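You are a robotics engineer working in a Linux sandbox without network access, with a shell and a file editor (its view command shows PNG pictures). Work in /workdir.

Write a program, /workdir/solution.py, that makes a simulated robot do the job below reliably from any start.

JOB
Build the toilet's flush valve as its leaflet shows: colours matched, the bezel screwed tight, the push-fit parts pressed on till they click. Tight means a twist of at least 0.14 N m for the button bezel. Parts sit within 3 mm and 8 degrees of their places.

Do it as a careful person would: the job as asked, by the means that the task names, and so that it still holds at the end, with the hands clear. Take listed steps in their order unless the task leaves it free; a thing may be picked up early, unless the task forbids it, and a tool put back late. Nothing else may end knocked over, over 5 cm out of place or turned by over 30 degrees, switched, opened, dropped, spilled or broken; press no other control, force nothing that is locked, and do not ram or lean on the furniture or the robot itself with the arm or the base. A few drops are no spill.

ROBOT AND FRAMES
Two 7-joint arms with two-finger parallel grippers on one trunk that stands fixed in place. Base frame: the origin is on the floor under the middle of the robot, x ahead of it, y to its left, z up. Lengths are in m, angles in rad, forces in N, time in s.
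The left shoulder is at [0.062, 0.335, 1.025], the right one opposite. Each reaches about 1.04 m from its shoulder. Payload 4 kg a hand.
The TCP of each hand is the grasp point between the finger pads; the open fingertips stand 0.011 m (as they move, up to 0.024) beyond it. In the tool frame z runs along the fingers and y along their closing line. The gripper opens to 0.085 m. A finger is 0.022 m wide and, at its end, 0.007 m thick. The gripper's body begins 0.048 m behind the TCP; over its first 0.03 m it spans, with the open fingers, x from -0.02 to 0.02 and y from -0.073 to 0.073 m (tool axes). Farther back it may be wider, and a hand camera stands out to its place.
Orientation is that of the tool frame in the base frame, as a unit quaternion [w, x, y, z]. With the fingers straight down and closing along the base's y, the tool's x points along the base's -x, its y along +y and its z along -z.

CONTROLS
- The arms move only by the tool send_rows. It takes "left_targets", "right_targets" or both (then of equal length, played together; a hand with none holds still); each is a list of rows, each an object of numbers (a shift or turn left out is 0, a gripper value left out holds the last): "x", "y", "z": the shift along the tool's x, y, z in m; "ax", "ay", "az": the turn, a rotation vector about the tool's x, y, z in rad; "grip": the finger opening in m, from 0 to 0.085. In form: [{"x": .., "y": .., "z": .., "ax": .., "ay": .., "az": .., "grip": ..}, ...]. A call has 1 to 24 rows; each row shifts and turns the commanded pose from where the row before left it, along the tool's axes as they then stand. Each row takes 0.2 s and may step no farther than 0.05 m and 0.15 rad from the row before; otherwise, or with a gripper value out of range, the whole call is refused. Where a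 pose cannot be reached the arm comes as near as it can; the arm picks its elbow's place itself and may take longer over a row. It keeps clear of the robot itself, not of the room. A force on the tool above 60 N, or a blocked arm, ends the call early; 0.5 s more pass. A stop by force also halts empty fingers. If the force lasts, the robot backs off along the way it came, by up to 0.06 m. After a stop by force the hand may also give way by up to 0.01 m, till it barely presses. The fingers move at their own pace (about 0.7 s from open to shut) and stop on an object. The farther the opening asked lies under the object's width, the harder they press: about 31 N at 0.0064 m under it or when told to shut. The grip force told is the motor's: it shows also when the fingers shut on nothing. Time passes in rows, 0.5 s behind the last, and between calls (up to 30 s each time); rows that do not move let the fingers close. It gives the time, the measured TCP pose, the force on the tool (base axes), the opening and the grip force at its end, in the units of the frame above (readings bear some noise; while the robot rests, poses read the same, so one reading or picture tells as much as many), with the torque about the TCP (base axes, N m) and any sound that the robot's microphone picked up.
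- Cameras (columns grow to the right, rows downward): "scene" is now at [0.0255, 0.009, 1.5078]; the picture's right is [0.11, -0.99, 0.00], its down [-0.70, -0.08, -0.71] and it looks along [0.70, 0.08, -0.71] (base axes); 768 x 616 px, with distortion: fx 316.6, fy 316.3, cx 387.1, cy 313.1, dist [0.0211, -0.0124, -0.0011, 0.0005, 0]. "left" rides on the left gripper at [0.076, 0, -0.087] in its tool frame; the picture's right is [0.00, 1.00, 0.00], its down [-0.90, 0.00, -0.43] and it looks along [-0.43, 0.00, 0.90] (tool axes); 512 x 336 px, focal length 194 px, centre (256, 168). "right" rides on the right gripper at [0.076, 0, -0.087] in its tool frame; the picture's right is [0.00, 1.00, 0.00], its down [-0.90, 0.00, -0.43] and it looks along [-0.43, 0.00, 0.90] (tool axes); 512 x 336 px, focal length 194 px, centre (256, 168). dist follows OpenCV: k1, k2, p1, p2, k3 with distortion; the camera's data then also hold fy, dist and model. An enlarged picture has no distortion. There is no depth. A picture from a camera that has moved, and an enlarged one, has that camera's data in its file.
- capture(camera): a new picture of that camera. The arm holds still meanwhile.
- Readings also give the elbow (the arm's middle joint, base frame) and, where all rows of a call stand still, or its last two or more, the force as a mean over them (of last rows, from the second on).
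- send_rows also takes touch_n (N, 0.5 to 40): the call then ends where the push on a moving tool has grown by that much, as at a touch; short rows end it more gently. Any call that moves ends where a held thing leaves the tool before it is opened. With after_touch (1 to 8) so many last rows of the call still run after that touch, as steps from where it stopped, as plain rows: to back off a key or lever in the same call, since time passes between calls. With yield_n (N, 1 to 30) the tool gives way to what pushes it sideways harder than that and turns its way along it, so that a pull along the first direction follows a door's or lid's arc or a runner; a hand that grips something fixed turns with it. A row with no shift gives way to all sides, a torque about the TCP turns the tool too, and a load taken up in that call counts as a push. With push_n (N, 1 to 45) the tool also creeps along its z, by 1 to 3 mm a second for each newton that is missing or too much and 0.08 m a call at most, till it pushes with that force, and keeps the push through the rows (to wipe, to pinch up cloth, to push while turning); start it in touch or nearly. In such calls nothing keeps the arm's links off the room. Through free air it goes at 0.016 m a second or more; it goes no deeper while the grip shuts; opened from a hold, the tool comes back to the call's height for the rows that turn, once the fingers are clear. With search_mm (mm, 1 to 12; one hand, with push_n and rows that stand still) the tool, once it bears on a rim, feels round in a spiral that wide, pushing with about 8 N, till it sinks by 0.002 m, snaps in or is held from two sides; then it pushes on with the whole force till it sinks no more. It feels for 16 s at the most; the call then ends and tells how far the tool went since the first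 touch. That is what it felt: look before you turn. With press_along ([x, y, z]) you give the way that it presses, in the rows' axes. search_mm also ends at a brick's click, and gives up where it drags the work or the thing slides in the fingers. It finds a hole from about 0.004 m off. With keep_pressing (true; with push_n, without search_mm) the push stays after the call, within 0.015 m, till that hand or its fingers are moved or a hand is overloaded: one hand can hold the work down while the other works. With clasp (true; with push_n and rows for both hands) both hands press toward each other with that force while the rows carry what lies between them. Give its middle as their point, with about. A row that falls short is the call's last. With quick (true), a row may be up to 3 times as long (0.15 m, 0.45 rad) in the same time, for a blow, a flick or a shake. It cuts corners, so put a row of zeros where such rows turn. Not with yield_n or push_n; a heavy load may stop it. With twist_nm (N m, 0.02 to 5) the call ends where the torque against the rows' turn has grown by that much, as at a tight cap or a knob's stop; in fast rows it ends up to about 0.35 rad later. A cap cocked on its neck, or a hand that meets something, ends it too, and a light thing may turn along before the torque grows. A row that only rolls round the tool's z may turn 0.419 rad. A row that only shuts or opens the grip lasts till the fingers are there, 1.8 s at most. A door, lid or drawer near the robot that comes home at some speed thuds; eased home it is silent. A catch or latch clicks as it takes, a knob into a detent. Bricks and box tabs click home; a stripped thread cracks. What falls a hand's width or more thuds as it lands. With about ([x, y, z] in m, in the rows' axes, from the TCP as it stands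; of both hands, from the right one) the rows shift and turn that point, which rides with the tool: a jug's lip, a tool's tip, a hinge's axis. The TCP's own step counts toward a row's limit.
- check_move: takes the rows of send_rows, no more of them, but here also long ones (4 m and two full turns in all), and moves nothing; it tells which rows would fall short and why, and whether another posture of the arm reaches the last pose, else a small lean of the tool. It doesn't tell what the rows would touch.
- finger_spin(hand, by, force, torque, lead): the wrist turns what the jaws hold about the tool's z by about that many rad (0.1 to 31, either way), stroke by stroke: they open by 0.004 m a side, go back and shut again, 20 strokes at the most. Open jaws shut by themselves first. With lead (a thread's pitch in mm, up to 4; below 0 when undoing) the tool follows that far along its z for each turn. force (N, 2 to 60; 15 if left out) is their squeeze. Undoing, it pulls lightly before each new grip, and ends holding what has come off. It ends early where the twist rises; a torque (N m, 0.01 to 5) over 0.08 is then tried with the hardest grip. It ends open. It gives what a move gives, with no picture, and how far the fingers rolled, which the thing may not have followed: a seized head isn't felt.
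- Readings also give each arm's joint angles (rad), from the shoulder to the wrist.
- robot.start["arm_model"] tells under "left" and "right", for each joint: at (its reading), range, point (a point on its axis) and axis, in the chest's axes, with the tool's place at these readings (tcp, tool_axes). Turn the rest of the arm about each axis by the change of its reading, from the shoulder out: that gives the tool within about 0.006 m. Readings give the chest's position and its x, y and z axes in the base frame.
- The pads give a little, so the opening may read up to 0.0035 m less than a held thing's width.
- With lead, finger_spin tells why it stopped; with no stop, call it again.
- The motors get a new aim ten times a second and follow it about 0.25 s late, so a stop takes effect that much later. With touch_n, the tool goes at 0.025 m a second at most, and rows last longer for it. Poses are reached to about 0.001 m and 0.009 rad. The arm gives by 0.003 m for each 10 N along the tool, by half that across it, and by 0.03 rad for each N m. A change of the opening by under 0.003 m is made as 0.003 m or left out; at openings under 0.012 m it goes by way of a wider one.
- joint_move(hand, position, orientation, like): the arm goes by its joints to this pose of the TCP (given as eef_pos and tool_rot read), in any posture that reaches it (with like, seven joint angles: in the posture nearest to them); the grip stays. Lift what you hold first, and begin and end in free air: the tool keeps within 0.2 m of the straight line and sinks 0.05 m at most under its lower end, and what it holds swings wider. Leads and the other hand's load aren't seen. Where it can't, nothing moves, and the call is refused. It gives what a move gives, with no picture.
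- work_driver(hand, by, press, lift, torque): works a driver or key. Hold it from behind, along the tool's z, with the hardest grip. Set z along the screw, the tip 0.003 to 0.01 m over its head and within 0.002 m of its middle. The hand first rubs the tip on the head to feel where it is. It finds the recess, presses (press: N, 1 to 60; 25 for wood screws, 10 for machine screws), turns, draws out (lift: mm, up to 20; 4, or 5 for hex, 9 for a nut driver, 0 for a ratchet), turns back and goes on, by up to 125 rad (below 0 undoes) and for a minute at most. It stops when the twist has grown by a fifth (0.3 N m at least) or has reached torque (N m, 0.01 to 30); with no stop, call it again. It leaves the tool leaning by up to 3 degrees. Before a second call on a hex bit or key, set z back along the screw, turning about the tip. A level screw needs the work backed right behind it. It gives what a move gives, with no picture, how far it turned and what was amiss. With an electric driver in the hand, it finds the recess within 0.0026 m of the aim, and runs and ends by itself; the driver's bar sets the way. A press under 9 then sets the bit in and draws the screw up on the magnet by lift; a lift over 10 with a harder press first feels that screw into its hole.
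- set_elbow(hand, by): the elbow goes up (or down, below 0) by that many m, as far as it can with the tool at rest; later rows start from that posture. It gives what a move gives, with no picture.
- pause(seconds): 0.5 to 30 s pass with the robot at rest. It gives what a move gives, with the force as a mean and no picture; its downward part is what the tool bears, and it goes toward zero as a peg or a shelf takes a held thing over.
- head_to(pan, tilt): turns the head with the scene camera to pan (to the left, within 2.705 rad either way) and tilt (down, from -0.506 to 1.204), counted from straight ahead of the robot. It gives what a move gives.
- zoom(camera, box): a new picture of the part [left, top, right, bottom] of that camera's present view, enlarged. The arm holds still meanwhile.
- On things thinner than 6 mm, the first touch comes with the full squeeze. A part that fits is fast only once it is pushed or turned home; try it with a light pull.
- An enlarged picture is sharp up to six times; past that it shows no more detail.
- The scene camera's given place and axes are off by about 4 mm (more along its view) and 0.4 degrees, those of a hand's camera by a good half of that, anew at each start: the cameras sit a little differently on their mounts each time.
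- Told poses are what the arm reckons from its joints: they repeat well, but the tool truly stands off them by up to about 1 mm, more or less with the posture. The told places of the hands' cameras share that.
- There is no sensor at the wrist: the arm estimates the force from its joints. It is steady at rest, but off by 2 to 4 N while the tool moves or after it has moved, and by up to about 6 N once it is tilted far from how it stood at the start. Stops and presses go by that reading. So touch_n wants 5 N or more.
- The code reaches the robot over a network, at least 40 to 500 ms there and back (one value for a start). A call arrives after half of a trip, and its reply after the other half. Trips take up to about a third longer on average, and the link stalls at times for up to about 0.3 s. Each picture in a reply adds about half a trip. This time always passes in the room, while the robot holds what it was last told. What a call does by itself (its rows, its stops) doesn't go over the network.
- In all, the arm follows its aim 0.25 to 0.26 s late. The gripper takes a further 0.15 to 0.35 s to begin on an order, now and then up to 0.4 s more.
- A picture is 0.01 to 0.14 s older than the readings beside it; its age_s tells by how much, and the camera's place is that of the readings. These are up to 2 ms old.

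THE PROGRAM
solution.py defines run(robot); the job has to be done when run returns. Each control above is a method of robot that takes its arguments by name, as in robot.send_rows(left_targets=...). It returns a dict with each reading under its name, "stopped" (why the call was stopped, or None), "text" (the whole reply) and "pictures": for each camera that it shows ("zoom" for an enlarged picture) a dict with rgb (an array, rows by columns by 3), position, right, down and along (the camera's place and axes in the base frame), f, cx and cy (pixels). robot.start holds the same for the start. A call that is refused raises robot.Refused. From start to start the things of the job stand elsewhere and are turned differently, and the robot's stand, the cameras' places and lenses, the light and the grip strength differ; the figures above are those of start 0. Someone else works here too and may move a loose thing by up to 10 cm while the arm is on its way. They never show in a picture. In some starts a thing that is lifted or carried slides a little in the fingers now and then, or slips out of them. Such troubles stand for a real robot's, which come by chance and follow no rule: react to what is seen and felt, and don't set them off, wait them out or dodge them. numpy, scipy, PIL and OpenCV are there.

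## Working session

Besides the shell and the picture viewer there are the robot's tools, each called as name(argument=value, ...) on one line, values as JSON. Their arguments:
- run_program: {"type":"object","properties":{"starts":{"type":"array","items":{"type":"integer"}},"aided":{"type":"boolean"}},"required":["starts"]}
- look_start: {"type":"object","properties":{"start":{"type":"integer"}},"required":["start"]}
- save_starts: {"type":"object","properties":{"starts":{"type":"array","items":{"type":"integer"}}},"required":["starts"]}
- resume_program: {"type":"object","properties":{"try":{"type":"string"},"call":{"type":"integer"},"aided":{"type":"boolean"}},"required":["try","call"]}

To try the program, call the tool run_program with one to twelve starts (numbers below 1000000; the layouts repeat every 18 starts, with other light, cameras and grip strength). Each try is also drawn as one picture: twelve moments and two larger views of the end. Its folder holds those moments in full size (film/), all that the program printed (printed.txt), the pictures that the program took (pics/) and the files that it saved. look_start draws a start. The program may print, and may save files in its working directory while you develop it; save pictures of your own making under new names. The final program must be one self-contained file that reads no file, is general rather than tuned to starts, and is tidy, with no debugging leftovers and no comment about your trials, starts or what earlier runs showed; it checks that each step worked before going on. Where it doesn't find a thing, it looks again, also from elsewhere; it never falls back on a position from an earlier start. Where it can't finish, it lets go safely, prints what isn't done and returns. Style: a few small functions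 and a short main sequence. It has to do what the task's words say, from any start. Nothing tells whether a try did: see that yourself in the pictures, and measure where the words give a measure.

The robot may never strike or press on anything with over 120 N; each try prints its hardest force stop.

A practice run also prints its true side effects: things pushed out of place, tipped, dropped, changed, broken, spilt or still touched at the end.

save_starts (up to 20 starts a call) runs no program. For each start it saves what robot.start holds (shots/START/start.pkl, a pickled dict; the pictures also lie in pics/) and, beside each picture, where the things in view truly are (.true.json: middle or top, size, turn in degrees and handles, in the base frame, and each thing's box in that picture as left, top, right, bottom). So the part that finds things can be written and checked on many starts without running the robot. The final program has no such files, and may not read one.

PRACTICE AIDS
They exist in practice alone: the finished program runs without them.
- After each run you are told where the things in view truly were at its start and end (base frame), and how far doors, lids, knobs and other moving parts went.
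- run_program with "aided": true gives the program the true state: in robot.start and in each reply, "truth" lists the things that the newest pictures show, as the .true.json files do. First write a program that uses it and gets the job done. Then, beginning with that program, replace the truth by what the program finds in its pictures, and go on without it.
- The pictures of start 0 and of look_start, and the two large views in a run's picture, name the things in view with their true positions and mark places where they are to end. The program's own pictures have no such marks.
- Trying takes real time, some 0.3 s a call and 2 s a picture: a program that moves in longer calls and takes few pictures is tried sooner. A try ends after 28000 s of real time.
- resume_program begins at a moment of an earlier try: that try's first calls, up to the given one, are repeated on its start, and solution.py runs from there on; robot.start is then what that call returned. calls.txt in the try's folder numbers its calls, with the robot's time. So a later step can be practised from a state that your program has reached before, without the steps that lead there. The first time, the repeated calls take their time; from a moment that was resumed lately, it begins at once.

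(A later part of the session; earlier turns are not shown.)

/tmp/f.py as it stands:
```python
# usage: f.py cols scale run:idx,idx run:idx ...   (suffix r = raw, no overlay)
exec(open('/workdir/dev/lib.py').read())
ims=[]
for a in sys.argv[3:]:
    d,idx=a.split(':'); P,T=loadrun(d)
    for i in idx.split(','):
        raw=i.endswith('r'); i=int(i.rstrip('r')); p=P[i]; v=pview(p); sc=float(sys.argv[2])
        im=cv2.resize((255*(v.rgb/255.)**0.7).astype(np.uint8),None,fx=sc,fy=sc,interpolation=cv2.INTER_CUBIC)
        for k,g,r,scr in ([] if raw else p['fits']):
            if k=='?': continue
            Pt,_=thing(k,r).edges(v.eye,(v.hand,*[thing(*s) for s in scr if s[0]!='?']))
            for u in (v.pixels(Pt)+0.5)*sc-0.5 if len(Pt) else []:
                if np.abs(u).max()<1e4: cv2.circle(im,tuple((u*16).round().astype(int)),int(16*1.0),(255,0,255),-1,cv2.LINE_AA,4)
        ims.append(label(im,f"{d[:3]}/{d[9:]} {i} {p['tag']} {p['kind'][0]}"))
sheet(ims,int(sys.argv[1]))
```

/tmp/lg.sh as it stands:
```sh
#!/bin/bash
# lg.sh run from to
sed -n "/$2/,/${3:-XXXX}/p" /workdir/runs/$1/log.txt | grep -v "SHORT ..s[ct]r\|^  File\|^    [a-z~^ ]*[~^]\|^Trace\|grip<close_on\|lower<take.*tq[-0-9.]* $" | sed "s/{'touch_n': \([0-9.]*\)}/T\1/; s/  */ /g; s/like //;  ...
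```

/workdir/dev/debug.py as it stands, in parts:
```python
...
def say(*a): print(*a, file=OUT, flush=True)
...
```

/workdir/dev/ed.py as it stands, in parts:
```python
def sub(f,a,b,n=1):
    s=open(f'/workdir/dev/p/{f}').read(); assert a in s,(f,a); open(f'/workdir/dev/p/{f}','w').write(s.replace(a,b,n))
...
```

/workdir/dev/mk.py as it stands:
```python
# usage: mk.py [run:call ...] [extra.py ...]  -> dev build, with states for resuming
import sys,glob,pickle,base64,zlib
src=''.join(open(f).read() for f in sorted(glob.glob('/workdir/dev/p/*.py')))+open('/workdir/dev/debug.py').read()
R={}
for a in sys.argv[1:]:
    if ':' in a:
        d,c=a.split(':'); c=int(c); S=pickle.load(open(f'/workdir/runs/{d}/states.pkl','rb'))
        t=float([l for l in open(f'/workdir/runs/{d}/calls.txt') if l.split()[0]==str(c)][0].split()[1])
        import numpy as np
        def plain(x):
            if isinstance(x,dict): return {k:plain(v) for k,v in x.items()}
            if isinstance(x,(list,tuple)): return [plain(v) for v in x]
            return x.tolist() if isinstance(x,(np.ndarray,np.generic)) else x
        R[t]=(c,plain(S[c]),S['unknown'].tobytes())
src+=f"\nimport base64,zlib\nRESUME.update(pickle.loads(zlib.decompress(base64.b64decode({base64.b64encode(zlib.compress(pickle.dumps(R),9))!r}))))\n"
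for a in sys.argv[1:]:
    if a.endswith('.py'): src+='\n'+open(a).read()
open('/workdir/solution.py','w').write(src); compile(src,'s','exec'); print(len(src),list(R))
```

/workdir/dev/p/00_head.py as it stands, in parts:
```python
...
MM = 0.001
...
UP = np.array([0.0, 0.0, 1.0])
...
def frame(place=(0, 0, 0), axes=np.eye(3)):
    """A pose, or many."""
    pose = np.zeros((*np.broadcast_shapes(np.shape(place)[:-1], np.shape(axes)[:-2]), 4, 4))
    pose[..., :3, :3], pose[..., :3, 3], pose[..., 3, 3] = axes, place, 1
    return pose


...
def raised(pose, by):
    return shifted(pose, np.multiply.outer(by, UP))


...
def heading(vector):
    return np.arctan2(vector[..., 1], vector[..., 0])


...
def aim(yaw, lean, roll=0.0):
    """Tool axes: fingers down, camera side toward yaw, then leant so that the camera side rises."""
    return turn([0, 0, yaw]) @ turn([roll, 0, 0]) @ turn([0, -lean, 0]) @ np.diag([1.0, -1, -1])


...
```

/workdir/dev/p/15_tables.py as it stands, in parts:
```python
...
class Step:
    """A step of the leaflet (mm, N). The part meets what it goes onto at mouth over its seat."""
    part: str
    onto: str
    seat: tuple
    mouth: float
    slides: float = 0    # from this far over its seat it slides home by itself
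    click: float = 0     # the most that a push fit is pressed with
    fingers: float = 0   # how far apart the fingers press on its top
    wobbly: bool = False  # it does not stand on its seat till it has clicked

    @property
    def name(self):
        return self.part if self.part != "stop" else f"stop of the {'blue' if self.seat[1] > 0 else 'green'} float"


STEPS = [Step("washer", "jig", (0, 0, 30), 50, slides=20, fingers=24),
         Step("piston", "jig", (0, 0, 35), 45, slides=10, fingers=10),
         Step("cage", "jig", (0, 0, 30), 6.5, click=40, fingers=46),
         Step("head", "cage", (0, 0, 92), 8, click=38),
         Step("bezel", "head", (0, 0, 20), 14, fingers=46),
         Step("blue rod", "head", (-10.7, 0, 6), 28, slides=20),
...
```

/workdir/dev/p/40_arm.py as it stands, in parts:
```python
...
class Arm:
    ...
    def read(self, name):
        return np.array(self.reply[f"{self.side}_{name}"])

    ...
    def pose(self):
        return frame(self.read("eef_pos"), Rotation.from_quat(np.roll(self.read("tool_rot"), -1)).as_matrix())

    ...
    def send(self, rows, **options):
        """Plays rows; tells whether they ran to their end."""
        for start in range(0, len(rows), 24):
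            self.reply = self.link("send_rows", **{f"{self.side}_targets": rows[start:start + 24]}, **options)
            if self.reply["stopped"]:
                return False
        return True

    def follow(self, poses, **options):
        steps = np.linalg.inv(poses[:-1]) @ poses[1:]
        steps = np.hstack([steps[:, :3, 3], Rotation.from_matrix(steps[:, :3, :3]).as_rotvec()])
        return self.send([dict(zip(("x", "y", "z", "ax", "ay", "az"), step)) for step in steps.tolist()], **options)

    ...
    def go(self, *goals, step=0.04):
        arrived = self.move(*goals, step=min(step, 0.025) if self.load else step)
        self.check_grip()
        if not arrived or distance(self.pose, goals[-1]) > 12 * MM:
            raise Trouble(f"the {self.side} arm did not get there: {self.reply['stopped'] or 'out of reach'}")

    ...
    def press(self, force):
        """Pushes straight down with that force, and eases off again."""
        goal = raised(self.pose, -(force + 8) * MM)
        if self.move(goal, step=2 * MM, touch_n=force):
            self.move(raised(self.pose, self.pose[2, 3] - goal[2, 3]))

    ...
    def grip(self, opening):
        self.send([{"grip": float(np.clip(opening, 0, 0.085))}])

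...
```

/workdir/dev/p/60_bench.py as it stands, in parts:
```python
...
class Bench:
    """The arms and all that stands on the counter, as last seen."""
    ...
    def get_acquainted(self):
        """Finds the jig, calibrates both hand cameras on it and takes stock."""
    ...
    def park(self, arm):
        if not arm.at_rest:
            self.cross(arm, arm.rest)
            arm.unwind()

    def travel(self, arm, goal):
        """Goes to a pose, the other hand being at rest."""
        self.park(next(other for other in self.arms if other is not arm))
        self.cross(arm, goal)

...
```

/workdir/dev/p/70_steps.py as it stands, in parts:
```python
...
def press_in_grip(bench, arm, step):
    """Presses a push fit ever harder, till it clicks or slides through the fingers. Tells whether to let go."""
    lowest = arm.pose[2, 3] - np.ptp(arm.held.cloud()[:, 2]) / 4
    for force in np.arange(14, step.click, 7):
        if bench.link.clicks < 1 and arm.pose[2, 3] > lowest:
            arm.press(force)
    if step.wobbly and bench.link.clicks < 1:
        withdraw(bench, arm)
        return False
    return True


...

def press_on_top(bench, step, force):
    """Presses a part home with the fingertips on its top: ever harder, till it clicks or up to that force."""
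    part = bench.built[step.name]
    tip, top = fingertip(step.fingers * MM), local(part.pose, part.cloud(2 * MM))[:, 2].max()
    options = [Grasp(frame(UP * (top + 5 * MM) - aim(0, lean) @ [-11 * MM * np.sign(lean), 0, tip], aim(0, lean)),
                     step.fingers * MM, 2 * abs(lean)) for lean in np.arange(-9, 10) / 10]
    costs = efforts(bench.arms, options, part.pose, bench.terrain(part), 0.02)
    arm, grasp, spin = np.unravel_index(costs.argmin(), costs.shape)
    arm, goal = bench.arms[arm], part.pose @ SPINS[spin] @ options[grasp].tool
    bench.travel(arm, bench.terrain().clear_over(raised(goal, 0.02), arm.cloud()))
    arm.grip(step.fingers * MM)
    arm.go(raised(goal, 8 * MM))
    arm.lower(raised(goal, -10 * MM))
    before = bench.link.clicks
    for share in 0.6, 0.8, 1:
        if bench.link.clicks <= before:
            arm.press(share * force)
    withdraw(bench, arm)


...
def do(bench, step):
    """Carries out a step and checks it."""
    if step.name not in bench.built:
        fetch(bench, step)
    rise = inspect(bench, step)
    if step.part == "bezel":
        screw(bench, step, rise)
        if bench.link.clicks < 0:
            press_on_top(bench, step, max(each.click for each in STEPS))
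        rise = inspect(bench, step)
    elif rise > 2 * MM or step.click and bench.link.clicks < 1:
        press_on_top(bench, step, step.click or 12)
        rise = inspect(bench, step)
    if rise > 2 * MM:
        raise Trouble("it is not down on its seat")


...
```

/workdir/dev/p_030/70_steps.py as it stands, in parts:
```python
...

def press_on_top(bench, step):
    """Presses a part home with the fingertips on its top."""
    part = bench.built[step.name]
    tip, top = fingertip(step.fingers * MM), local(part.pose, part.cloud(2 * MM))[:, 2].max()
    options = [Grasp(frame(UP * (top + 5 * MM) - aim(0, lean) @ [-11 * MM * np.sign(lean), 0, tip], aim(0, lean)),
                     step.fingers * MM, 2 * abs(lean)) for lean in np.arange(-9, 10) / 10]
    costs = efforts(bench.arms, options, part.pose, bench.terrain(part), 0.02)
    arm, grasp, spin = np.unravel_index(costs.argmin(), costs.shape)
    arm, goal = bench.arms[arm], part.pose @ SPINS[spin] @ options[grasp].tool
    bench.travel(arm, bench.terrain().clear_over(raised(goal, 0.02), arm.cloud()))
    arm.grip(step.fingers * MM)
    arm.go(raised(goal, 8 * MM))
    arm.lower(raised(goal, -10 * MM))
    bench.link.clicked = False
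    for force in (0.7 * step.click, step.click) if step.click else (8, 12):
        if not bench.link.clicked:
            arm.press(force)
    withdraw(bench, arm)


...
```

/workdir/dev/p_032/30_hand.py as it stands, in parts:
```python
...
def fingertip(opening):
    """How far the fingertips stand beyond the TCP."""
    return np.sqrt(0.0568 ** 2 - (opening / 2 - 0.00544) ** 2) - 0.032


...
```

```bash
cd /workdir; sed 's/  */ /g' runs/037_start1/log.txt | grep -v "w5[0-9.]* f.*tq[-0-9.]* $" | cut -c1-170 | tail -50
```

```text
depth 40 [1.2 1.7 1.7] 0.0576 jig [603. -16. 876.] 0 cage [ 0. 0. 32.] 0 95.0 head [ 0. 0. 91.] 0 105.0
 ax 0.01 [0.3 2.4 5.4] [0.04 0.08 0.15] jig [603. -16. 876.] 0 cage [ 0. 0. 32.] 0 95.0 head [ 0. 0. 91.] 0 105.0
 ax 0.02 [0. 3.3 5.1] [-0.26 0.04 0.19] jig [603. -16. 876.] 0 cage [ 0. 0. 32.] 0 95.0 head [ 0. 0. 91.] 0 105.0
 ax 0.03 [0.2 3.3 5.4] [-0.52 0.3 0.21] jig [603. -16. 876.] 0 cage [ 0. 0. 32.] 0 96.0 head [ 0. 0. 91.] 0 106.0
 ax 0.04 [0. 2.9 3.6] [-0.7 0.22 0.08] jig [603. -16. 876.] 0 cage [ 0. 0. 32.] 0 96.0 head [ 0. 0. 91.] 0 106.0
 ax 0.05 [0.3 3.1 4.1] [-0.8 0.49 0.06] jig [603. -16. 877.] 0 cage [ 0. 0. 31.] 0 96.0 head [ 0. -1. 90.] 0 106.0
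 ax 0.06 [-0.4 4.4 3.7] [-0.97 0.5 -0.09] jig [603. -16. 877.] 0 cage [ 0. -1. 31.] 0 96.0 head [ 0. -1. 90.] 0 106.0
 [366] t597 _run<run {'about': [0, 0, 0.015]} z130.0 w57.9 f[0. 1.6 3.6] tq0.21 heard: pop
back
 up -1 [1.2 1.1 1.5] jig [603. -16. 876.] 0 cage [ 0. 0. 32.] 0 95.0 head [ 0. -1. 91.] 0 105.0
 up 1 [ 2.2 1. -0.5] jig [603. -16. 876.] 0 cage [ 0. 0. 32.] 0 95.0 head [ 0. -1. 91.] 0 105.0
 up 3 [ 2.3 0.4 -3. ] jig [603. -16. 876.] 0 cage [ 0. 0. 32.] 0 95.0 head [ 0. -1. 91.] 0 105.0
 up 5 [-0.3 0.9 -7.4] jig [602. -19. 878.] 1 cage [ 0. 1. 32.] 1 95.0 head [ 1. 1. 91.] 1 105.0
 up 7 [ -0.4 0.6 -11. ] jig [603. -19. 880.] 1 cage [ 0. 1. 32.] 1 95.0 head [ 0. 1. 91.] 1 105.0
 up 9 [ -1. 0.3 -11.3] jig [603. -19. 882.] 1 cage [ 0. 1. 31.] 1 95.0 head [ 1. 1. 91.] 1 105.0
 SHORT ['_run', 'run'] left [-0.1 -1.1 9.9] 0.0 [ 0.583 0.649 0.019 1.265 -0.01 0.93 0.017] 
 [386] t610 grip<_run z130.7 w75.5 f[-0.8 -0.3 0.3] tq-0.05 heard: snap
depth 16 [-3.1 -1.9 2.3] 0.0573 jig [602. -19. 876.] 0 cage [ 0. 0. 32.] 0 95.0 head [ 0. 0. 91.] 0 105.0
 ax 0.01 [-4.1 -0.5 5.3] [-0.28 0.15 -0.17] jig [602. -19. 876.] 0 cage [ 0. 0. 32.] 0 95.0 head [ 0. 0. 91.] 0 105.0
 ax 0.02 [-3.8 -0.3 5.4] [-0.43 0.25 -0.16] jig [602. -19. 876.] 0 cage [ 0. 0. 32.] 0 95.0 head [ 0. 0. 91.] 0 105.0
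 ax 0.03 [-3.6 -0.8 5.1] [-0.5 0.4 -0.12] jig [602. -19. 876.] 0 cage [ 0. 0. 32.] 0 95.0 head [ 0. 0. 91.] 0 105.0
 ax 0.04 [-2.9 -1.9 3.8] [-0.66 0.4 -0.13] jig [602. -19. 876.] 0 cage [ 0. 0. 32.] 0 95.0 head [ 0. 0. 91.] 0 105.0
 ax 0.05 [-1.1 -2.4 3.7] [-0.75 0.52 -0.02] jig [602. -19. 876.] 0 cage [ 0. 0. 32.] 0 95.0 head [ 0. 0. 91.] 0 105.0
 ax 0.06 [-2.8 -1.9 4.6] [-0.77 0.51 0.02] jig [602. -19. 876.] 0 cage [ 0. 0. 32.] 0 95.0 head [ 0. 0. 91.] 0 105.0
back
 up -1 [-2.5 -2.1 0.8] jig [602. -19. 877.] 0 cage [ 1. 0. 32.] 0 95.0 head [ 1. 0. 91.] 1 104.0
 up 1 [-1.5 -2.7 0.1] jig [602. -18. 877.] 1 cage [ 0. 0. 32.] 1 94.0 head [ 1. 0. 91.] 1 104.0
 up 3 [-0.6 -3. -2.1] jig [601. -18. 877.] 1 cage [ 1. 0. 32.] 1 94.0 head [ 1. 0. 91.] 1 104.0
 up 5 [-0.5 -2.8 -3.6] jig [602. -17. 878.] 1 cage [ 0. 1. 32.] 1 94.0 head [ 1. 1. 91.] 1 104.0
 up 7 [ -0.6 -0.3 -10.3] jig [602. -17. 880.] 1 cage [ 1. 0. 31.] 1 94.0 head [ 2. 1. 90.] 1 104.0
 up 9 [ -0.9 -0.3 -11.1] jig [602. -17. 882.] 1 cage [ 0. 0. 32.] 1 94.0 head [ 1. 0. 91.] 1 104.0
 SHORT ['_run', 'run'] left [ 1. -1.1 9.8] 0.0 [ 0.576 0.627 0.01 1.229 -0.005 0.981 0.012] 
```

```bash
cd /workdir; for r in runs/02[4-9]_* runs/03[02]_*; do [ -f $r/log.txt ] && grep -q "turn .*offset" $r/log.txt && { echo "$(basename $r) $(python /tmp/sum.py $(basename $r) all | grep '^ cage\|^ head\|^ bezel' | sed 's/!![^;]*;//g; s/<[^>]*>//g; s/off.*\]//; s/ [0-9]*:/:/; s/SHORT.*/../; s/P[0-9.]*[lr]//g' | tr '\n' '|' | sed 's/  */ /g' | cut -c1-200)"; }; done; grep -c "heard: pop" runs/0[012]*/log.txt | grep -v ":0"
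```

```text
030_start3  cage: in1.7 u14 r1.0 r28 SNAP r0.2 | head: in1.2 u14 r0.6 r25 SNAP r-0.2 | bezel: in6.9 r6.3 ..|
030_start8  cage: in1.4 u14 r0.7 r28 SNAP r0.2 | head: in1.7 u14 r2.5 r25 SNAP r0.3 | bezel: in6.1 r6.4 ..|
032_start0  cage: stockyaw 28.4/28.0 ['cage err[-1.8 -0.2 -0.1] tilt 89.7/90', 'green rod err[-0.8 -1. 0.4] tilt 121.8/118'] | cage: in1.7 u14 r-0.0 r24 SNAP r0.2 | head: in1.0 u14 r2.1 r23 SNAP r-0.3 | bezel: i
032_start1  cage: in1.4 u14 r0.7 r24 SNAP r0.1 | head: in1.4 u14 r2.5 r23 SNAP r0.2 | bezel: in6.5 r6.2 POP SNAP r0.5 |
032_start14  cage: in0.9 u14 r1.0 r24 SNAP r0.3 | head: in1.4 u14 r2.6 r23 SNAP r0.2 | bezel: in6.5 r6.5 r0.0 |
032_start3  cage: in1.7 u14 r0.9 r24 r32 r40 r0.4 | head: in2.4 u14 r2.8 r23 SNAP r0.8 | bezel: in6.2 r6.0 POP SNAP r-0.1 |
032_start6  cage: in0.8 u14 r0.6 r24 SNAP r0.2 | head: in2.1 u14 SNAP r0.5 | bezel: in5.4 r6.2 r-0.0 |
runs/026_start14/log.txt:1
runs/026_start8/log.txt:1
runs/028_start14/log.txt:1
```

```bash
cd /workdir; cat > dev/exp3.py <<'EOF'

def wiggle(bench, name, height, depth):
    arm = bench.arms[0]; bench.park(bench.arms[1])
    top = bench.built[name].pose[:3, 3] + UP * height * MM
    axes = aim(heading(top - arm.shoulder), 0.3)
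    goal = frame(top - UP * depth * MM - axes @ [0, 0, fingertip(0.057) - 5 * MM], axes)
    bench.travel(arm, raised(goal, 0.06)); arm.grip(0.075); arm.go(goal, step=0.01)
    for key, by in ('ax', 0.06), ('ax', -0.06), ('ay', 0.06), ('ay', -0.06), ('ax', 0.06), ('y', 0.004), ('y', -0.004), ('x', 0.004):
        say(name, key, by); arm.grip(0.049); arm.follow(np.array([goal, raised(goal, -3 * MM)]))
        arm.send([{key: by / 3}] * 3 + [{}], about=[0, 0, 0.015]); say('     ', arm.read('wrist_torque').round(2), arm.read('ft_force').round(1))
        arm.send([{key: -by}], about=[0, 0, 0.015]); arm.grip(0.075); arm.go(goal)
    arm.go(raised(goal, 0.06))
def _run(robot):
    bench = Bench(robot); bench.get_acquainted()
    wiggle(bench, 'cage', 100, 16)
    bench.link.clicks = 0; do(bench, bench.todo[0])
    wiggle(bench, 'head', 34, 18)
EOF
python dev/mk.py 032_start1:277 dev/exp3.py
```

```text
124552 [477.4]
```

resume_program(try="032_start1", call=277)

```text
start 1: the program ran to its end; ended at 671 s after 145 calls; force stops 0; side effects: none; picture: runs/038_start1/film.png
truly, at the start (base frame, m): flush valve outlet middle [0.603, -0.017, 0.876], turned 100.0 degrees; seal washer middle [0.571, 0.212, 0.843], turned -93.0 degrees; lift piston middle [0.652, 0.269, 0.873], turned 178.0 degrees; blue float middle [0.669, -0.31, 0.854], turned -90.0 degrees; blue push rod middle [0.674, -0.453, 0.852], turned -166.0 degrees; green float middle [0.681, -0.185, 0.843], turned 37.0 degrees; green push rod middle [0.523, -0.268, 0.852], turned -109.0 degrees; valve cage middle [0.691, 0.386, 0.882], turned 146.0 degrees; valve head middle [0.567, 0.395, 0.849], turned 62.0 degrees; button bezel middle [0.576, 0.297, 0.841], turned -93.0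 degrees; overflow tube middle [0.673, 0.206, 0.879], turned -93.0 degrees; overflow funnel middle [0.674, -0.248, 0.85], turned -90.0 degrees; float stop middle [0.561, -0.201, 0.834], turned 82.0 degrees; float stop middle [0.592, -0.288, 0.838], turned -67.0 degrees; large flush button middle [0.531, -0.386, 0.842], turned 30.0 degrees; small flush button middle [0.631, -0.353, 0.842], turned -50.0 degrees
truly, at the end (base frame, m): flush valve outlet middle [0.604, -0.016, 0.876], turned 100.0 degrees; lift piston middle [0.604, -0.016, 0.904], turned 116.0 degrees; blue float middle [0.669, -0.31, 0.854], turned -90.0 degrees; blue push rod middle [0.674, -0.453, 0.852], turned -166.0 degrees; green float middle [0.681, -0.185, 0.843], turned 37.0 degrees; green push rod middle [0.523, -0.268, 0.852], turned -109.0 degrees; valve cage middle [0.604, -0.016, 0.908], turned 96.0 degrees; valve head middle [0.604, -0.016, 0.967], turned 103.0 degrees; button bezel middle [0.576, 0.297, 0.841], turned -93.0 degrees; overflow tube middle [0.673, 0.206, 0.879], turned -93.0 degrees; overflow funnel middle [0.674, -0.248, 0.85], turned -90.0 degrees; float stop middle [0.561, -0.201, 0.834], turned 82.0 degrees; float stop middle [0.592, -0.288, 0.838], turned -67.0 degrees; large flush button middle [0.531, -0.386, 0.842], turned 30.0 degrees; small flush button middle [0.631, -0.353, 0.842], turned -50.0 degrees; reading glasses middle [0.81, 0.05, 0.849], turned -78.0 degrees
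MB 215 cpu 16 pics 7 last head
```

```bash
cd /workdir; sed 's/  */ /g' runs/038_start1/log.txt | grep -v "w5[0-9.]* f.*tq[-0-9.]* $\|pic" | sed "s/{'about[^}]*}//" | cut -c1-110 | tr '\n' '|' | sed 's/|\(cage\|head\|==\)/\n\1/g'
```

```text
cage ax 0.06| [-1.02 0.29 -0.03] [-2.6 -0.4 3.9]
cage ax -0.06| [ 0.87 -0.66 0.14] [-1.5 -2.4 4.6]
cage ay 0.06| [ 0.06 0.02 -0.1 ] [-4.4 -0.8 5.3]| SHORT ['wiggle', '_run'] left [ 1.9 1.2 -4.5] 0.0 [ 0.367 0.691 -0.375 1.264 0.319 0.942 -0.202] 
cage ay -0.06| [-0.4 0.15 -0.24] [-2.8 -1.4 6.5]| SHORT ['wiggle', '_run'] left [ 2.2 2. -4.2] 0.0 [ 0.367 0.688 -0.374 1.269 0.319 0.935 -0.201] 
cage ax 0.06| [-0.97 0.7 -0.17] [-1.5 -0.4 4.4]| SHORT ['wiggle', '_run'] left [ 2.2 3.9 -4.2] 0.0 [ 0.347 0.695 -0.386 1.258 0.297 0.949 -0.178] 
cage y 0.004| [ 0.04 0.39 -0.11] [-1.8 1.1 6.1]| SHORT ['wiggle', '_run'] left [ 3.4 4.2 -4.6] 0.0 [ 0.363 0.688 -0.368 1.269 0.314 0.934 -0.195] 
cage y -0.004| [-0.08 -0.05 -0.02] [-7.5 -6.2 4.9]| SHORT ['wiggle', '_run'] left [ 3.9 5.6 -5.4] 0.0 [ 0.356 0.686 -0.37 1.276 0.309 0.925 -0.19 ] 
cage x 0.004| [-0.29 0.07 -0.16] [-11.1 -0.3 6.1]| SHORT ['wiggle', '_run'] left [ 3.1 6. -5.5] 0.0 [ 0.365 0.688 -0.365 1.271 0.309 0.937 -0.194] 
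== head call 334 cpu 1| plan 3.7 left aim[-0.51 0.3 -0. ] flaw 3.0 w0.057 | plan 3.7 left aim[-0.5 0.3 -0. ] flaw 3.0 w0.057 | [345] t571 lower<take {'touch_n': 6.0} z39.0 w63.7 f[-0.5 -0.8 0.6] tq0.33 | slide_on seated z157.4 aim[0.27 0.29 0.01] mouth 8| in: True off [0.2 0.1 1.1]| [362] t598 press<press_in_grip {'touch_n': np.int64(14)} z158.7 w56.8 f[-2.3 1.5 3.2] tq0.01 TOUCH row 7| [363] t601 press<press_in_grip {'touch_n': np.int64(21)} z157.0 w56.8 f[-3.9 2. 1.7] tq0.05 heard: snap | TOU| rise 0.1
head ax 0.06| [-0.46 0.51 0.14] [-0.2 1.4 4.1]
head ax -0.06| [ 0.35 -0.8 0.13] [-2.6 3.1 3.1]
head ay 0.06| [-0.16 -0.05 -0.05] [0.5 2.2 5.5]
head ay -0.06| [ 0.17 -0.65 0.09] [-2.4 2.3 2.1]
head ax 0.06| [-0.63 -0.03 -0.12] [-0.8 3.7 3.1]
head y 0.004| [ 0.14 -0.36 -0.08] [0.8 6.5 3.6]| SHORT ['wiggle', '_run'] left [-1.6 -3.3 -4.1] 0.0 [ 0.578 0.635 0.017 1.23 -0.03 0.979 0.028] 
head y -0.004| [ 0.14 -0.09 0.05] [-0.8 0.4 4.8]| SHORT ['wiggle', '_run'] left [-2.5 -4. -4.7] 0.0 [ 0.588 0.635 0.021 1.232 -0.017 0.979 0.021] 
head x 0.004| [ 0.26 -0.58 0.05] [-5.6 8.1 5. ]| SHORT ['wiggle', '_run'] left [-3.3 -5.4 -4.6] 0.0 [ 0.574 0.634 0.01 1.236 -0.031 0.974 0.03 ] |
```

```bash
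cd /workdir; cat > /tmp/e5.py <<'EOF'
exec(open('/workdir/dev/ed.py').read())
sub('70_steps.py','for force in np.arange(14, step.click, 7):','for force in range(14, step.click, 7):')
sub('15_tables.py','click: float = 0 ','click: int = 0   ')
sub('70_steps.py','''            press_on_top(bench, step, max(each.click for each in STEPS))
''','''            press_on_top(bench, next(each for each in STEPS if each.name == step.onto))
''')
sub('70_steps.py','press_on_top(bench, step, step.click or 12)','press_on_top(bench, step)')
sub('70_steps.py','def press_on_top(bench, step, force):','def press_on_top(bench, step):')
sub('70_steps.py','till it clicks or up to that force."""','till it clicks."""')
sub('70_steps.py','arm.press(share * force)','arm.press(share * (step.click or 12))')
sub('15_tables.py','Step("bezel", "head", (0, 0, 20), 14, fingers=46)','Step("bezel", "head", (0, 0, 20), 14)')
EOF
python /tmp/e5.py; python dev/mk.py
```

```text
89383 []
```

run_program(starts=[4,5,6,14], aided=true)

```text
start 4: the program ran to its end; ended at 3187 s after 2032 calls; force stops 0; side effects: none; picture: runs/039_start4/film.png
truly, at the start (base frame, m): flush valve outlet middle [0.619, 0.052, 0.876], turned 85.0 degrees; seal washer middle [0.568, 0.269, 0.843], turned -87.0 degrees; lift piston middle [0.69, 0.328, 0.873], turned -56.0 degrees; blue float middle [0.595, -0.251, 0.854], turned -116.0 degrees; blue push rod middle [0.687, -0.343, 0.852], turned -50.0 degrees; green float middle [0.58, -0.131, 0.843], turned -137.0 degrees; green push rod middle [0.519, -0.318, 0.852], turned 12.0 degrees; valve cage middle [0.643, 0.449, 0.861], turned -54.0 degrees; valve head middle [0.559, 0.438, 0.849], turned -87.0 degrees; button bezel middle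 [0.548, 0.35, 0.841], turned -93.0 degrees; overflow tube middle [0.645, 0.26, 0.879], turned -81.0 degrees; overflow funnel middle [0.65, -0.136, 0.846], turned -105.0 degrees; float stop middle [0.596, -0.191, 0.838], turned 14.0 degrees; float stop middle [0.658, -0.227, 0.838], turned -147.0 degrees; large flush button middle [0.638, -0.394, 0.842], turned -114.0 degrees; small flush button middle [0.559, -0.314, 0.842], turned -67.0 degrees
truly, at the end (base frame, m): flush valve outlet middle [0.619, 0.051, 0.876], turned 85.0 degrees; seal washer middle [0.62, 0.052, 0.86], turned -135.0 degrees; lift piston middle [0.62, 0.052, 0.904], turned -77.0 degrees; blue float middle [0.585, -0.017, 0.88], turned -6.0 degrees; blue push rod middle [0.619, 0.041, 0.976], turned -7.0 degrees; green float middle [0.642, -0.021, 0.873], turned -7.0 degrees; green push rod middle [0.623, 0.064, 0.976], turned 15.0 degrees; valve cage middle [0.619, 0.051, 0.908], turned 48.0 degrees; valve head middle [0.62, 0.051, 0.967], turned 79.0 degrees; button bezel middle [0.62, 0.051, 0.979], turned -7.0 degrees; overflow tube middle [0.626, 0.131, 0.906], turned -45.0 degrees; overflow funnel middle [0.626, 0.131, 0.959], turned -108.0 degrees; float stop middle [0.585, -0.016, 0.923], turned 5.0 degrees; float stop middle [0.641, -0.021, 0.923], turned -153.0 degrees; large flush button middle [0.619, 0.041, 0.994], turned -79.0 degrees; small flush button middle [0.623, 0.064, 0.994], turned -42.0 degrees
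cage: it is not where it was seen
cage: it is not where it was seen
cage: the jig is not where it was seen
cage: the left arm did not get there: out of reach
cage: it is not where it was seen
cage: it is not where it was seen
cage: it is not where it was seen
tube: the fingers do not hold it
tube: it does not go on
funnel: it is not down on its seat
The valve is built.
MB 712 cpu 813 pics 495 last funnel

start 5: the program ran to its end; ended at 2114 s after 1309 calls; force stops 0; side effects: none; picture: runs/039_start5/film.png
truly, at the start (base frame, m): flush valve outlet middle [0.588, -0.031, 0.876], turned 113.0 degrees; seal washer middle [0.508, 0.186, 0.843], turned -94.0 degrees; lift piston middle [0.615, 0.264, 0.873], turned -94.0 degrees; blue float middle [0.563, -0.231, 0.85], turned -143.0 degrees; blue push rod middle [0.679, -0.471, 0.833], turned -32.0 degrees; green float middle [0.57, -0.335, 0.847], turned 6.0 degrees; green push rod middle [0.472, -0.508, 0.852], turned -147.0 degrees; valve cage middle [0.62, 0.349, 0.882], turned -94.0 degrees; valve head middle [0.532, 0.349, 0.849], turned 99.0 degrees; button bezel middle [0.513, 0.271, 0.841], turned -94.0 degrees; overflow tube middle [0.623, 0.155, 0.879], turned 0.0 degrees; overflow funnel middle [0.624, -0.34, 0.85], turned 176.0 degrees; float stop middle [0.519, -0.301, 0.838], turned -124.0 degrees; float stop middle [0.588, -0.388, 0.838], turned -34.0 degrees; large flush button middle [0.647, -0.389, 0.842], turned 8.0 degrees; small flush button middle [0.577, -0.472, 0.842], turned 149.0 degrees
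truly, at the end (base frame, m): flush valve outlet middle [0.589, -0.032, 0.876], turned 112.0 degrees; seal washer middle [0.589, -0.032, 0.86], turned -151.0 degrees; lift piston middle [0.588, -0.032, 0.904], turned -130.0 degrees; blue float middle [0.589, -0.107, 0.88], turned -148.0 degrees; blue push rod middle [0.591, -0.042, 0.976], turned 27.0 degrees; green float middle [0.641, -0.086, 0.873], turned 146.0 degrees; green push rod middle [0.583, -0.019, 0.976], turned 167.0 degrees; valve cage middle [0.589, -0.032, 0.908], turned 152.0 degrees; valve head middle [0.588, -0.032, 0.967], turned 108.0 degrees; button bezel middle [0.588, -0.032, 0.979], turned 169.0 degrees; overflow tube middle [0.559, 0.042, 0.906], turned -28.0 degrees; overflow funnel middle [0.559, 0.042, 0.959], turned -96.0 degrees; float stop middle [0.589, -0.107, 0.923], turned -90.0 degrees; float stop middle [0.641, -0.086, 0.923], turned 61.0 degrees; large flush button middle [0.591, -0.042, 0.994], turned 50.0 degrees; small flush button middle [0.583, -0.019, 0.994], turned 2.0 degrees
cage: it is not where it was seen
head: the jig is not where it was seen
blue rod: something is in the fingers' way
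blue rod: it is not on the jig
blue rod: it is not down on its seat
The valve is built.
MB 580 cpu 553 pics 303 last funnel

start 6: the program ran to its end; ended at 2218 s after 1169 calls; force stops 0; side effects: none; picture: runs/039_start6/film.png
truly, at the start (base frame, m): flush valve outlet middle [0.658, 0.195, 0.876], turned 16.0 degrees; seal washer middle [0.637, 0.382, 0.843], turned -90.0 degrees; lift piston middle [0.719, 0.47, 0.873], turned -20.0 degrees; blue float middle [0.698, -0.189, 0.854], turned 163.0 degrees; blue push rod middle [0.594, -0.132, 0.852], turned 132.0 degrees; green float middle [0.695, -0.033, 0.843], turned -99.0 degrees; green push rod middle [0.696, -0.314, 0.852], turned 92.0 degrees; valve cage middle [0.738, 0.552, 0.882], turned -90.0 degrees; valve head middle [0.636, 0.552, 0.849], turned -90.0 degrees; button bezel middle [0.637, 0.467, 0.841], turned -90.0 degrees; overflow tube middle [0.722, 0.356, 0.846], turned 92.0 degrees; overflow funnel middle [0.724, -0.098, 0.85], turned -90.0 degrees; float stop middle [0.67, -0.084, 0.838], turned 95.0 degrees; float stop middle [0.596, -0.035, 0.834], turned 88.0 degrees; large flush button middle [0.667, -0.277, 0.842], turned -127.0 degrees; small flush button middle [0.578, -0.2, 0.842], turned -79.0 degrees
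truly, at the end (base frame, m): flush valve outlet middle [0.658, 0.195, 0.876], turned 16.0 degrees; lift piston middle [0.658, 0.195, 0.904], turned -23.0 degrees; blue float middle [0.698, -0.189, 0.854], turned 163.0 degrees; blue push rod middle [0.647, 0.194, 0.976], turned 77.0 degrees; green float middle [0.695, -0.033, 0.843], turned -99.0 degrees; green push rod middle [0.662, 0.194, 0.989], turned 129.0 degrees; valve cage middle [0.658, 0.195, 0.908], turned -95.0 degrees; valve head middle [0.658, 0.195, 0.967], turned 13.0 degrees; button bezel middle [0.658, 0.195, 0.979], turned -70.0 degrees; overflow tube middle [0.722, 0.356, 0.846], turned 91.0 degrees; overflow funnel middle [0.724, -0.098, 0.85], turned -90.0 degrees; float stop middle [0.67, -0.084, 0.838], turned 95.0 degrees; float stop middle [0.596, -0.035, 0.834], turned 88.0 degrees; large flush button middle [0.667, -0.277, 0.842], turned -127.0 degrees; small flush button middle [0.578, -0.2, 0.842], turned -79.0 degrees
green rod: it is not on the jig
green rod: it is nowhere to be seen
green rod: it is nowhere to be seen
green rod: it is nowhere to be seen
green rod: it is nowhere to be seen
green rod: it is nowhere to be seen
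green rod: it is nowhere to be seen
green rod: it is nowhere to be seen
Not done: green rod, large button, small button, blue float, green float, stop of the blue float, stop of the green float, tube, funnel.
MB 607 cpu 545 pics 288 last green rod

start 14: the program ran to its end; ended at 1408 s after 866 calls; force stops 0; side effects: none; picture: runs/039_start14/film.png
truly, at the start (base frame, m): flush valve outlet middle [0.679, -0.079, 0.876], turned 127.0 degrees; seal washer middle [0.599, 0.167, 0.843], turned -96.0 degrees; lift piston middle [0.709, 0.241, 0.873], turned -96.0 degrees; blue float middle [0.716, -0.376, 0.854], turned -18.0 degrees; blue push rod middle [0.75, -0.483, 0.852], turned -33.0 degrees; green float middle [0.653, -0.321, 0.847], turned -10.0 degrees; green push rod middle [0.746, -0.423, 0.852], turned 156.0 degrees; valve cage middle [0.718, 0.326, 0.882], turned -96.0 degrees; valve head middle [0.616, 0.336, 0.849], turned -96.0 degrees; button bezel middle [0.608, 0.251, 0.841], turned -96.0 degrees; overflow tube middle [0.677, 0.146, 0.879], turned -39.0 degrees; overflow funnel middle [0.724, -0.298, 0.85], turned -90.0 degrees; float stop middle [0.71, -0.245, 0.834], turned 37.0 degrees; float stop middle [0.601, -0.246, 0.834], turned 157.0 degrees; large flush button middle [0.607, -0.473, 0.842], turned 165.0 degrees; small flush button middle [0.676, -0.505, 0.842], turned 167.0 degrees
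truly, at the end (base frame, m): flush valve outlet middle [0.679, -0.079, 0.876], turned 127.0 degrees; seal washer middle [0.678, -0.079, 0.86], turned -61.0 degrees; lift piston middle [0.678, -0.08, 0.904], turned -164.0 degrees; blue float middle [0.699, -0.152, 0.88], turned 69.0 degrees; blue push rod middle [0.683, -0.089, 0.976], turned -12.0 degrees; green float middle [0.743, -0.119, 0.873], turned 116.0 degrees; green push rod middle [0.671, -0.068, 0.976], turned 134.0 degrees; valve cage middle [0.679, -0.079, 0.908], turned 177.0 degrees; valve head middle [0.679, -0.08, 0.967], turned 119.0 degrees; button bezel middle [0.679, -0.08, 0.979], turned -142.0 degrees; overflow tube middle [0.631, -0.015, 0.906], turned -84.0 degrees; overflow funnel middle [0.631, -0.015, 0.959], turned -132.0 degrees; float stop middle [0.743, -0.119, 0.923], turned -78.0 degrees; float stop middle [0.698, -0.152, 0.923], turned 114.0 degrees; large flush button middle [0.683, -0.089, 0.994], turned -149.0 degrees; small flush button middle [0.671, -0.068, 0.994], turned -135.0 degrees
The valve is built.
MB 461 cpu 211 pics 179 last funnel
```

```bash
cd /workdir; python /tmp/sum.py "039_*" | cut -c1-300
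```

```text
# 039_start14
 bezel 258: in6.4 r6.0 POP SNAP off-5.2[-142.0, 119.0, 127.0] r0.2 
 blue rod 467: <103 see_load 0.45 e6.5> <105 see_load 0.42 e6.2> in19.8 r-0.1 
 green rod 501: <110 see_load 0.39 e0.7> <112 see_load 0.42 e6.3> <113 see_load 0.41 e13.2> in20.1 r-0.1 
 small button 573: P7.3r P7.3r <127 see_load 0.72 e4.0> in-1.4 r14 SNAP r-0.1 
 stop of the blue float 679: P4.1r P4.1r in6.5 r14 in0.9 r14 SNAP r0.0 
 stop of the green float 730: P7.5r P7.5r <156 see_load 0.25 e1.0> <158 see_load 0.22 e0.8> <159 see_load 0.22 e0.5> in2.0 r14 r21 <160 see_load 0.27 e0.4> <162 see_load 0.24 e0.4> in1.3 r14 SNAP r0.0 
 funnel 824: in-0.7 r14 r21 SNAP SHORT ['press', 'press_in_grip'] right [ -0.4 -0.1 -12.5] 0.0 [ 0.674  r-0.6
# 039_start4
stockyaw 85.2/85.0 ['cage err[ 0.7 -0.3  0.7] tilt 90.5/90'] 
 cage 171: P0.0l-relay P0.0l-relay <43 look_over 0.34 e2.9> !!180 it is not where it was seen; stockyaw 85.2/85.0 ['cage err[0.7 1.  1.7] tilt 90.5/90'] 
 cage 258: P0.1l-relay P0.1l-relay <71 look_over 0.09 e64.8> !!286 it is not where it was seen; stockyaw 85.3/85.0 ['cage err[0.1 0.5 0.5] tilt 89.8/90', 'tube err[ 0.1  0.8 -0.1] tilt 89.8/90'] 
 cage 364: P3.3l P3.3l <99 see_jig 0.20 e0.7> !!385 the jig is not where it was seen; !!392 the left arm did not get there: out of reach; SHORT ['withdraw', 'clear_away'] left [ -2. 0.3 -10.8] 1.73 [ 0.216 1. stockyaw 85.3/85.0 ['cage err[ 1.  -0.2  0.5] tilt 90.2/90', 'tube err[ 0.3  0.7 -0. ] tilt
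 cage 475: <125 look_over 0.30 e3.2> !!485 it is not where it was seen; stockyaw 85.1/85.0 ['cage err[ 1.  -0.   0.4] tilt 90.1/90', 'tube err[ 0.3  1.1 -0.2] tilt 90.0/90'] 
 cage 563: <151 look_over 0.33 e3.0> !!574 it is not where it was seen; stockyaw 85.0/85.0 ['cage err[ 197.5 -684.4   29.8] tilt 89.7/90', 'tube err[ 0.2  0.8 -0. ] tilt 89.7/90'] 
 cage 653: P16.0r <176 look_over 0.30 e684.8> !!659 it is not where it was seen; stockyaw 85.3/85.0 ['cage err[ 1.1 -0.2  0.4] tilt 90.1/90', 'tube err[0.5 0.8 0. ] tilt 90.3/90'] 
 cage 737: <202 look_over 0.39 e2.5> in0.4 r14 r21 r28 SNAP r0.2 
 bezel 812: in6.2 r4.4 POP SNAP off-6.3[-8.0, 79.0, 85.0] r0.1 
 blue rod 1214: <324 see_load 0.39 e0.6> in14.1 r0.1 
 large button 1282: P3.3r P3.3r in1.0 r14 SNAP r-0.3 
 small button 1318: P3.7r P3.7r in1.0 r14 SNAP r0.8 
 stop of the blue float 1422: P3.4r P3.4r in1.1 r14 SNAP r0.5 
 stop of the green float 1458: P4.9r P4.9r in0.7 r14 SNAP r0.1 
 tube 1494: P12.4l-relay P14.7l !!1509 the fingers do not hold it; stockyaw 85.1/85.0 ['tube err[ 0.1  1.  -0.1] tilt 89.9/90'] 
 tube 1588: <408 line_up 0.48 e3.7> in14.8 in14.6 in14.9 in14.8 in14.8 in14.7 in14.5 <410 see_jig 0.46 e3.3> <411 line_up 0.42 e4.6> in14.9 in14.8 in14.8 in14.8 in14.5 in14.6 in15.0 <413 see_jig 0.44 e4.4> <414 line_up 0.46 e3.8> in14.5 in14.8 in14.8 in14.5 in14.9 in15.1 in15.0 !!1734 it does not go
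 tube 1818: <443 line_up 0.32 e1.9> in1.1 r14 SNAP <444 see_jig 0.44 e6.7> <445 see_seated 0.33 e11.2> r0.0 
 funnel 1857: P8.5l P8.3l in-1.9 r14 r21 POP r28 SNAP POP <456 see_seated 0.31 e0.7> r6.7 r20 r27 r34 <460 see_seated 0.32 e2.1> r3.5 !!1928 it is not down on its seat; <484 see_seated 0.34 e3.0> r-0.0 stockyaw 85.3/85.0 [] 
 funnel 2002: <488 see_seated 0.32 e3.1> <490 see_seated 0.30 e2.2> r-0.2 r20 r27 SNAP r-1.0
# 039_start5
stockyaw 112.7/113.0 ['blue rod err[-0.2  1.4  0.4] tilt 81.3/84'] 
 cage 171: <43 look_over 0.11 e63.0> !!181 it is not where it was seen; stockyaw 112.7/113.0 ['blue rod err[0.  2.1 0.3] tilt 81.6/84'] 
 head 295: P3.1r <78 see_jig 0.18 e2.7> !!314 the jig is not where it was seen; stockyaw 112.7/113.0 ['blue rod err[0.2 1.9 1.2] tilt 78.8/84'] 
 bezel 433: in6.3 POP SNAP r5.8 off-5.4[169.0, 108.0, 112.0] r0.8 
 blue rod 652: P27.6r P27.8r !!663 something is in the fingers' way; stockyaw 112.0/112.0 ['blue rod err[0.  2.4 1.5] tilt 77.8/84'] 
 blue rod 742: P22.9r P23.0r <183 see_load 0.38 e0.7> <184 see_jig 0.34 e2.4> <185 see_load 0.35 e0.8> <185 line_up 0.12 e3.1> <186 see_load 0.38 e1.0> <186 line_up 0.33 e4.5> in29.7 in29.3 in29.8 in29.6 in29.7 in28.8 in12.6 <187 see_jig 0.00 e2.4> !!808 the jig is not where it was seen; <188 see_ji
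 blue rod 883: <211 see_seated 0.63 e3.1> r3.2 r7 r10 r12 <212 see_jig 0.38 e1.9> <213 see_seated 0.72 e4.1> r4.2 !!901 it is not down on its seat; <233 see_seated 0.62 e3.2> r3.2 stockyaw 112.3/112.0 [] 
 blue rod 968: <235 see_seated 0.60 e3.2> r3.3 r7 r10 r12 <236 see_jig 0.34 e2.7> <238 see_jig 0.39 e2.4> <239 see_seated 0.85 e3.8> r-0.6 
 large button 1026: P3.5r P3.5r in-0.1 r14 SNAP r-0.6 
 small button 1061: P4.0r P4.0r in0.9 r14 SNAP r-0.1 
 stop of the blue float 1163: <279 line_up 0.37 e2.1> in0.6 r14 SNAP r-0.2 
 stop of the green float 1198: P3.4r P3.4r <286 see_load 0.39 e1.7> in0.6 r14 SNAP <287 see_jig 0.29 e1.6> r0.5 
# 039_start6
stockyaw 16.1/16.0 ['tube err[-0.4 -1.1  0.4] tilt 89.8/90'] 
 head 207: P3.8l P3.8l in2.0 r14 r21 SNAP r0.1 
 bezel 244: in6.4 r6.1 off-3.2[-70.0, 13.0, 16.0] r0.1 
 green rod 478: <105 see_load 0.39 e5.5> <107 see_load 0.36 e5.4> in33.8 in33.2 in33.2 in33.5 in33.3 in33.4 in32.7 <108 see_load 0.45 e10.0> <110 see_load 0.41 e10.9> SHORT ['slide_on', 'slide_on'] right [-0.2 0. 6.7] 0.21 [ 0.419 0.906  SHORT ['slide_on', 'slide_on'] right [1.2 0.9 8.5] 0.18 [ 0.41
 green rod 710: !!711 it is nowhere to be seen; stockyaw 15.9/16.0 ['green rod MISSING', 'tube err[-0.3 -1.2  0.4] tilt 89.8/90'] 
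 green rod 786: !!787 it is nowhere to be seen; stockyaw 16.1/16.0 ['green rod MISSING', 'tube err[-0.3 -0.9  0.5] tilt 89.7/90'] 
 green rod 862: !!864 it is nowhere to be seen; <215 see_seated 0.42 e9.7> stockyaw 16.1/16.0 ['green rod MISSING', 'tube err[-0.2 -0.9  0.5] tilt 89.7/90'] 
 green rod 939: !!941 it is nowhere to be seen; stockyaw 15.9/16.0 ['green rod MISSING', 'tube err[-0.3 -1.1  0.2] tilt 90.0/90'] 
 green rod 1016: !!1017 it is nowhere to be seen; stockyaw 15.9/16.0 ['green rod MISSING', 'tube err[-0.4 -0.9  0.5] tilt 89.6/90'] 
 green rod 1092: !!1093 it is nowhere to be seen; <285 see_seated 0.31 e9.0> stockyaw 15.9/16.0 ['green rod MISSING', 'tube err[-0.1 -1.2  0.3] tilt 90.1/90'] 
 green rod 1168: !!1169 it is nowhere to be seen;
```

```bash
cd /workdir; /tmp/lg.sh 039_start4 "== tube call 1494" "== tube call 1818" 150 | grep -v "lower<slide_on\|see_seated\|TROUBLE.*see_seat" | head -44; python /tmp/f.py 3 1.0 039_start4:406,407,408,411,443,444
```

```text
== tube call 1494 cpu 628
 plan 12.4 left aim[-0.39 0.53 0. ] flaw 0.0 w0.028 RELAY
 pic378 look_over tube 0.60 moved [ 0.3 -0.2 -0. ] err[ 0.8 0.6 -0. ] tilt 88.5/90
 plan 14.7 left aim[-0.39 0.35 0. ] flaw 0.2 w0.028 
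 pic379 look_over tube 0.69 moved [-0.1 0. -0. ] err[ 0.7 0.6 -0. ] tilt 88.7/90
 [1509] t2385 cross<travel z117.6 w17.6 f[ 0.1 0. -0.7] stopped in row 6 (left hand): the held thing left the tool
 TROUBLE 1509 ['check_grip', 'cross', 'travel'] the fingers do not hold it
 unwind right [-1.2 -0.4 -0.3 1.9 -0.5 1.4 0.9] [-0.3 -0.4 0.2 1.9 -0.1 1.2 0.5] [ 0.336 -0.422 1.166]
 pic398 see_jig jig 0.58 moved [ 0.2 0.4 -0. ] err[ 1.3 -0.2 0.7] tilt 0.0/0 yaw 85.2/85.0
 pic400 see_jig jig 0.50 moved [-0.2 -0.6 -0. ] err[ 1.2 -0.8 0.7] tilt 0.0/0 yaw 85.2/85.0
 pic402 see_jig jig 0.55 moved [0.1 0.1 0. ] err[ 1.2 -0.7 0.7] tilt 0.0/0 yaw 85.1/85.0
 TROUBLE 1588 ['inspect', 'inspect', 'look_again'] it is not on the jig
 stock err[ 1.2 -0.7 0.7] tilt 0.0/0 yaw 85.1/85.0 ['tube err[ 0.1 1. -0.1] tilt 89.9/90']
== tube call 1588 cpu 690
 plan 3.0 left aim[ 0.13 0.37 -0. ] flaw 0.0 w0.028 
 pic404 look_over tube 0.83 moved [ 0.2 -0.5 -0. ] err[ 0.3 0.5 -0.1] tilt 89.8/90
 plan 3.0 left aim[ 0.12 0.37 -0. ] flaw 0.0 w0.028 
 pic405 look_over tube 0.79 moved [-0.1 0.1 -0. ] err[ 0.1 0.6 -0.1] tilt 89.9/90
 pic406 see_load tube 0.70 moved [ 0.7 -0.4 -0.1] err[ 0.6 -0.1 -1.1] tilt 0.8/180
 pic407 see_jig jig 0.41 moved [ 0. 1.9 -0. ] err[1.3 1.1 0.7] tilt 0.0/0 yaw 85.1/85.0
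 pic408 see_load tube 0.57 moved [ 0.2 -1.2 -0.5] err[ 0.4 -0.8 -1.7] tilt 2.5/179
 pic408 line_up jig 0.48 moved [-0.1 2.6 -0. ] err[1.2 3.7 0.7] tilt 0.0/0 yaw 85.1/85.0
 slide_on seated z107.5 aim[ 1.49 -1.14 -0. ] mouth 16
 in: False off [ 1. -1. 20.3]
 pic409 see_load tube 0.71 moved [-0.5 0.8 0.1] err[ 0.6 -0.8 -1.2] tilt 1.9/177
 pic410 see_jig jig 0.46 moved [-0.7 -0.5 0. ] err[0.4 3.3 0.7] tilt 0.0/0 yaw 85.7/85.0
 pic411 see_load tube 0.47 moved [ 0.7 -0.5 0.1] err[ 0.2 -0.8 -1.9] tilt 1.1/179
 pic411 line_up jig 0.42 moved [ 1.6 1.3 -0. ] err[2. 4.6 0.7] tilt 0.0/0 yaw 85.7/85.0
 slide_on seated z107.1 aim[ 1.5 -1.15 -0. ] mouth 16
 in: False off [ 1. -1.5 20.3]
 pic412 see_load tube 0.70 moved [-0.4 0.5 0.1] err[-0.4 -0.6 -1.2] tilt 1.0/178
 pic413 see_jig jig 0.44 moved [ 0.2 -0.2 0. ] err[2.3 4.4 0.7] tilt 0.0/0 yaw 85.4/85.0
 pic414 see_load tube 0.52 moved [ 0.1 -0.5 -0.1] err[ 0.5 -1. -1.6] tilt 1.3/178
 pic414 line_up jig 0.46 moved [-0.7 -0.5 0. ] err[1.6 3.8 0.7] tilt 0.0/0 yaw 85.4/85.0
 slide_on seated z107.2 aim[ 1.49 -1.15 -0. ] mouth 16
 in: False off [ 1.1 -0.7 20. ]
 TROUBLE 1734 ['put', 'fetch', 'do'] it does not go on
 [1739] t2710 lower<set_down T6.0 z81.6 w28.8 f[-2.7 0.3 0.5] 
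 pic433 see_jig jig 0.56 moved [-0.7 0.1 0. ] err[1.3 3. 0.7] tilt 0.0/0 yaw 85.8/85.0
 pic435 see_jig jig 0.48 moved [ 0.8 -0.6 0. ] err[2.3 2.4 0.7] tilt 0.0/0 yaw 85.2/85.0
 pic437 see_jig jig 0.50 moved [-0.3 0. 0. ] err[2. 2.4 0.7] tilt 0.0/0 yaw 85.2/85.0
 TROUBLE 1818 ['inspect', 'inspect', 'look_again'] it is not on the jig
 stock err[2. 2.4 0.7] tilt 0.0/0 yaw 85.2/85.0 []
== tube call 1818 cpu 746
```

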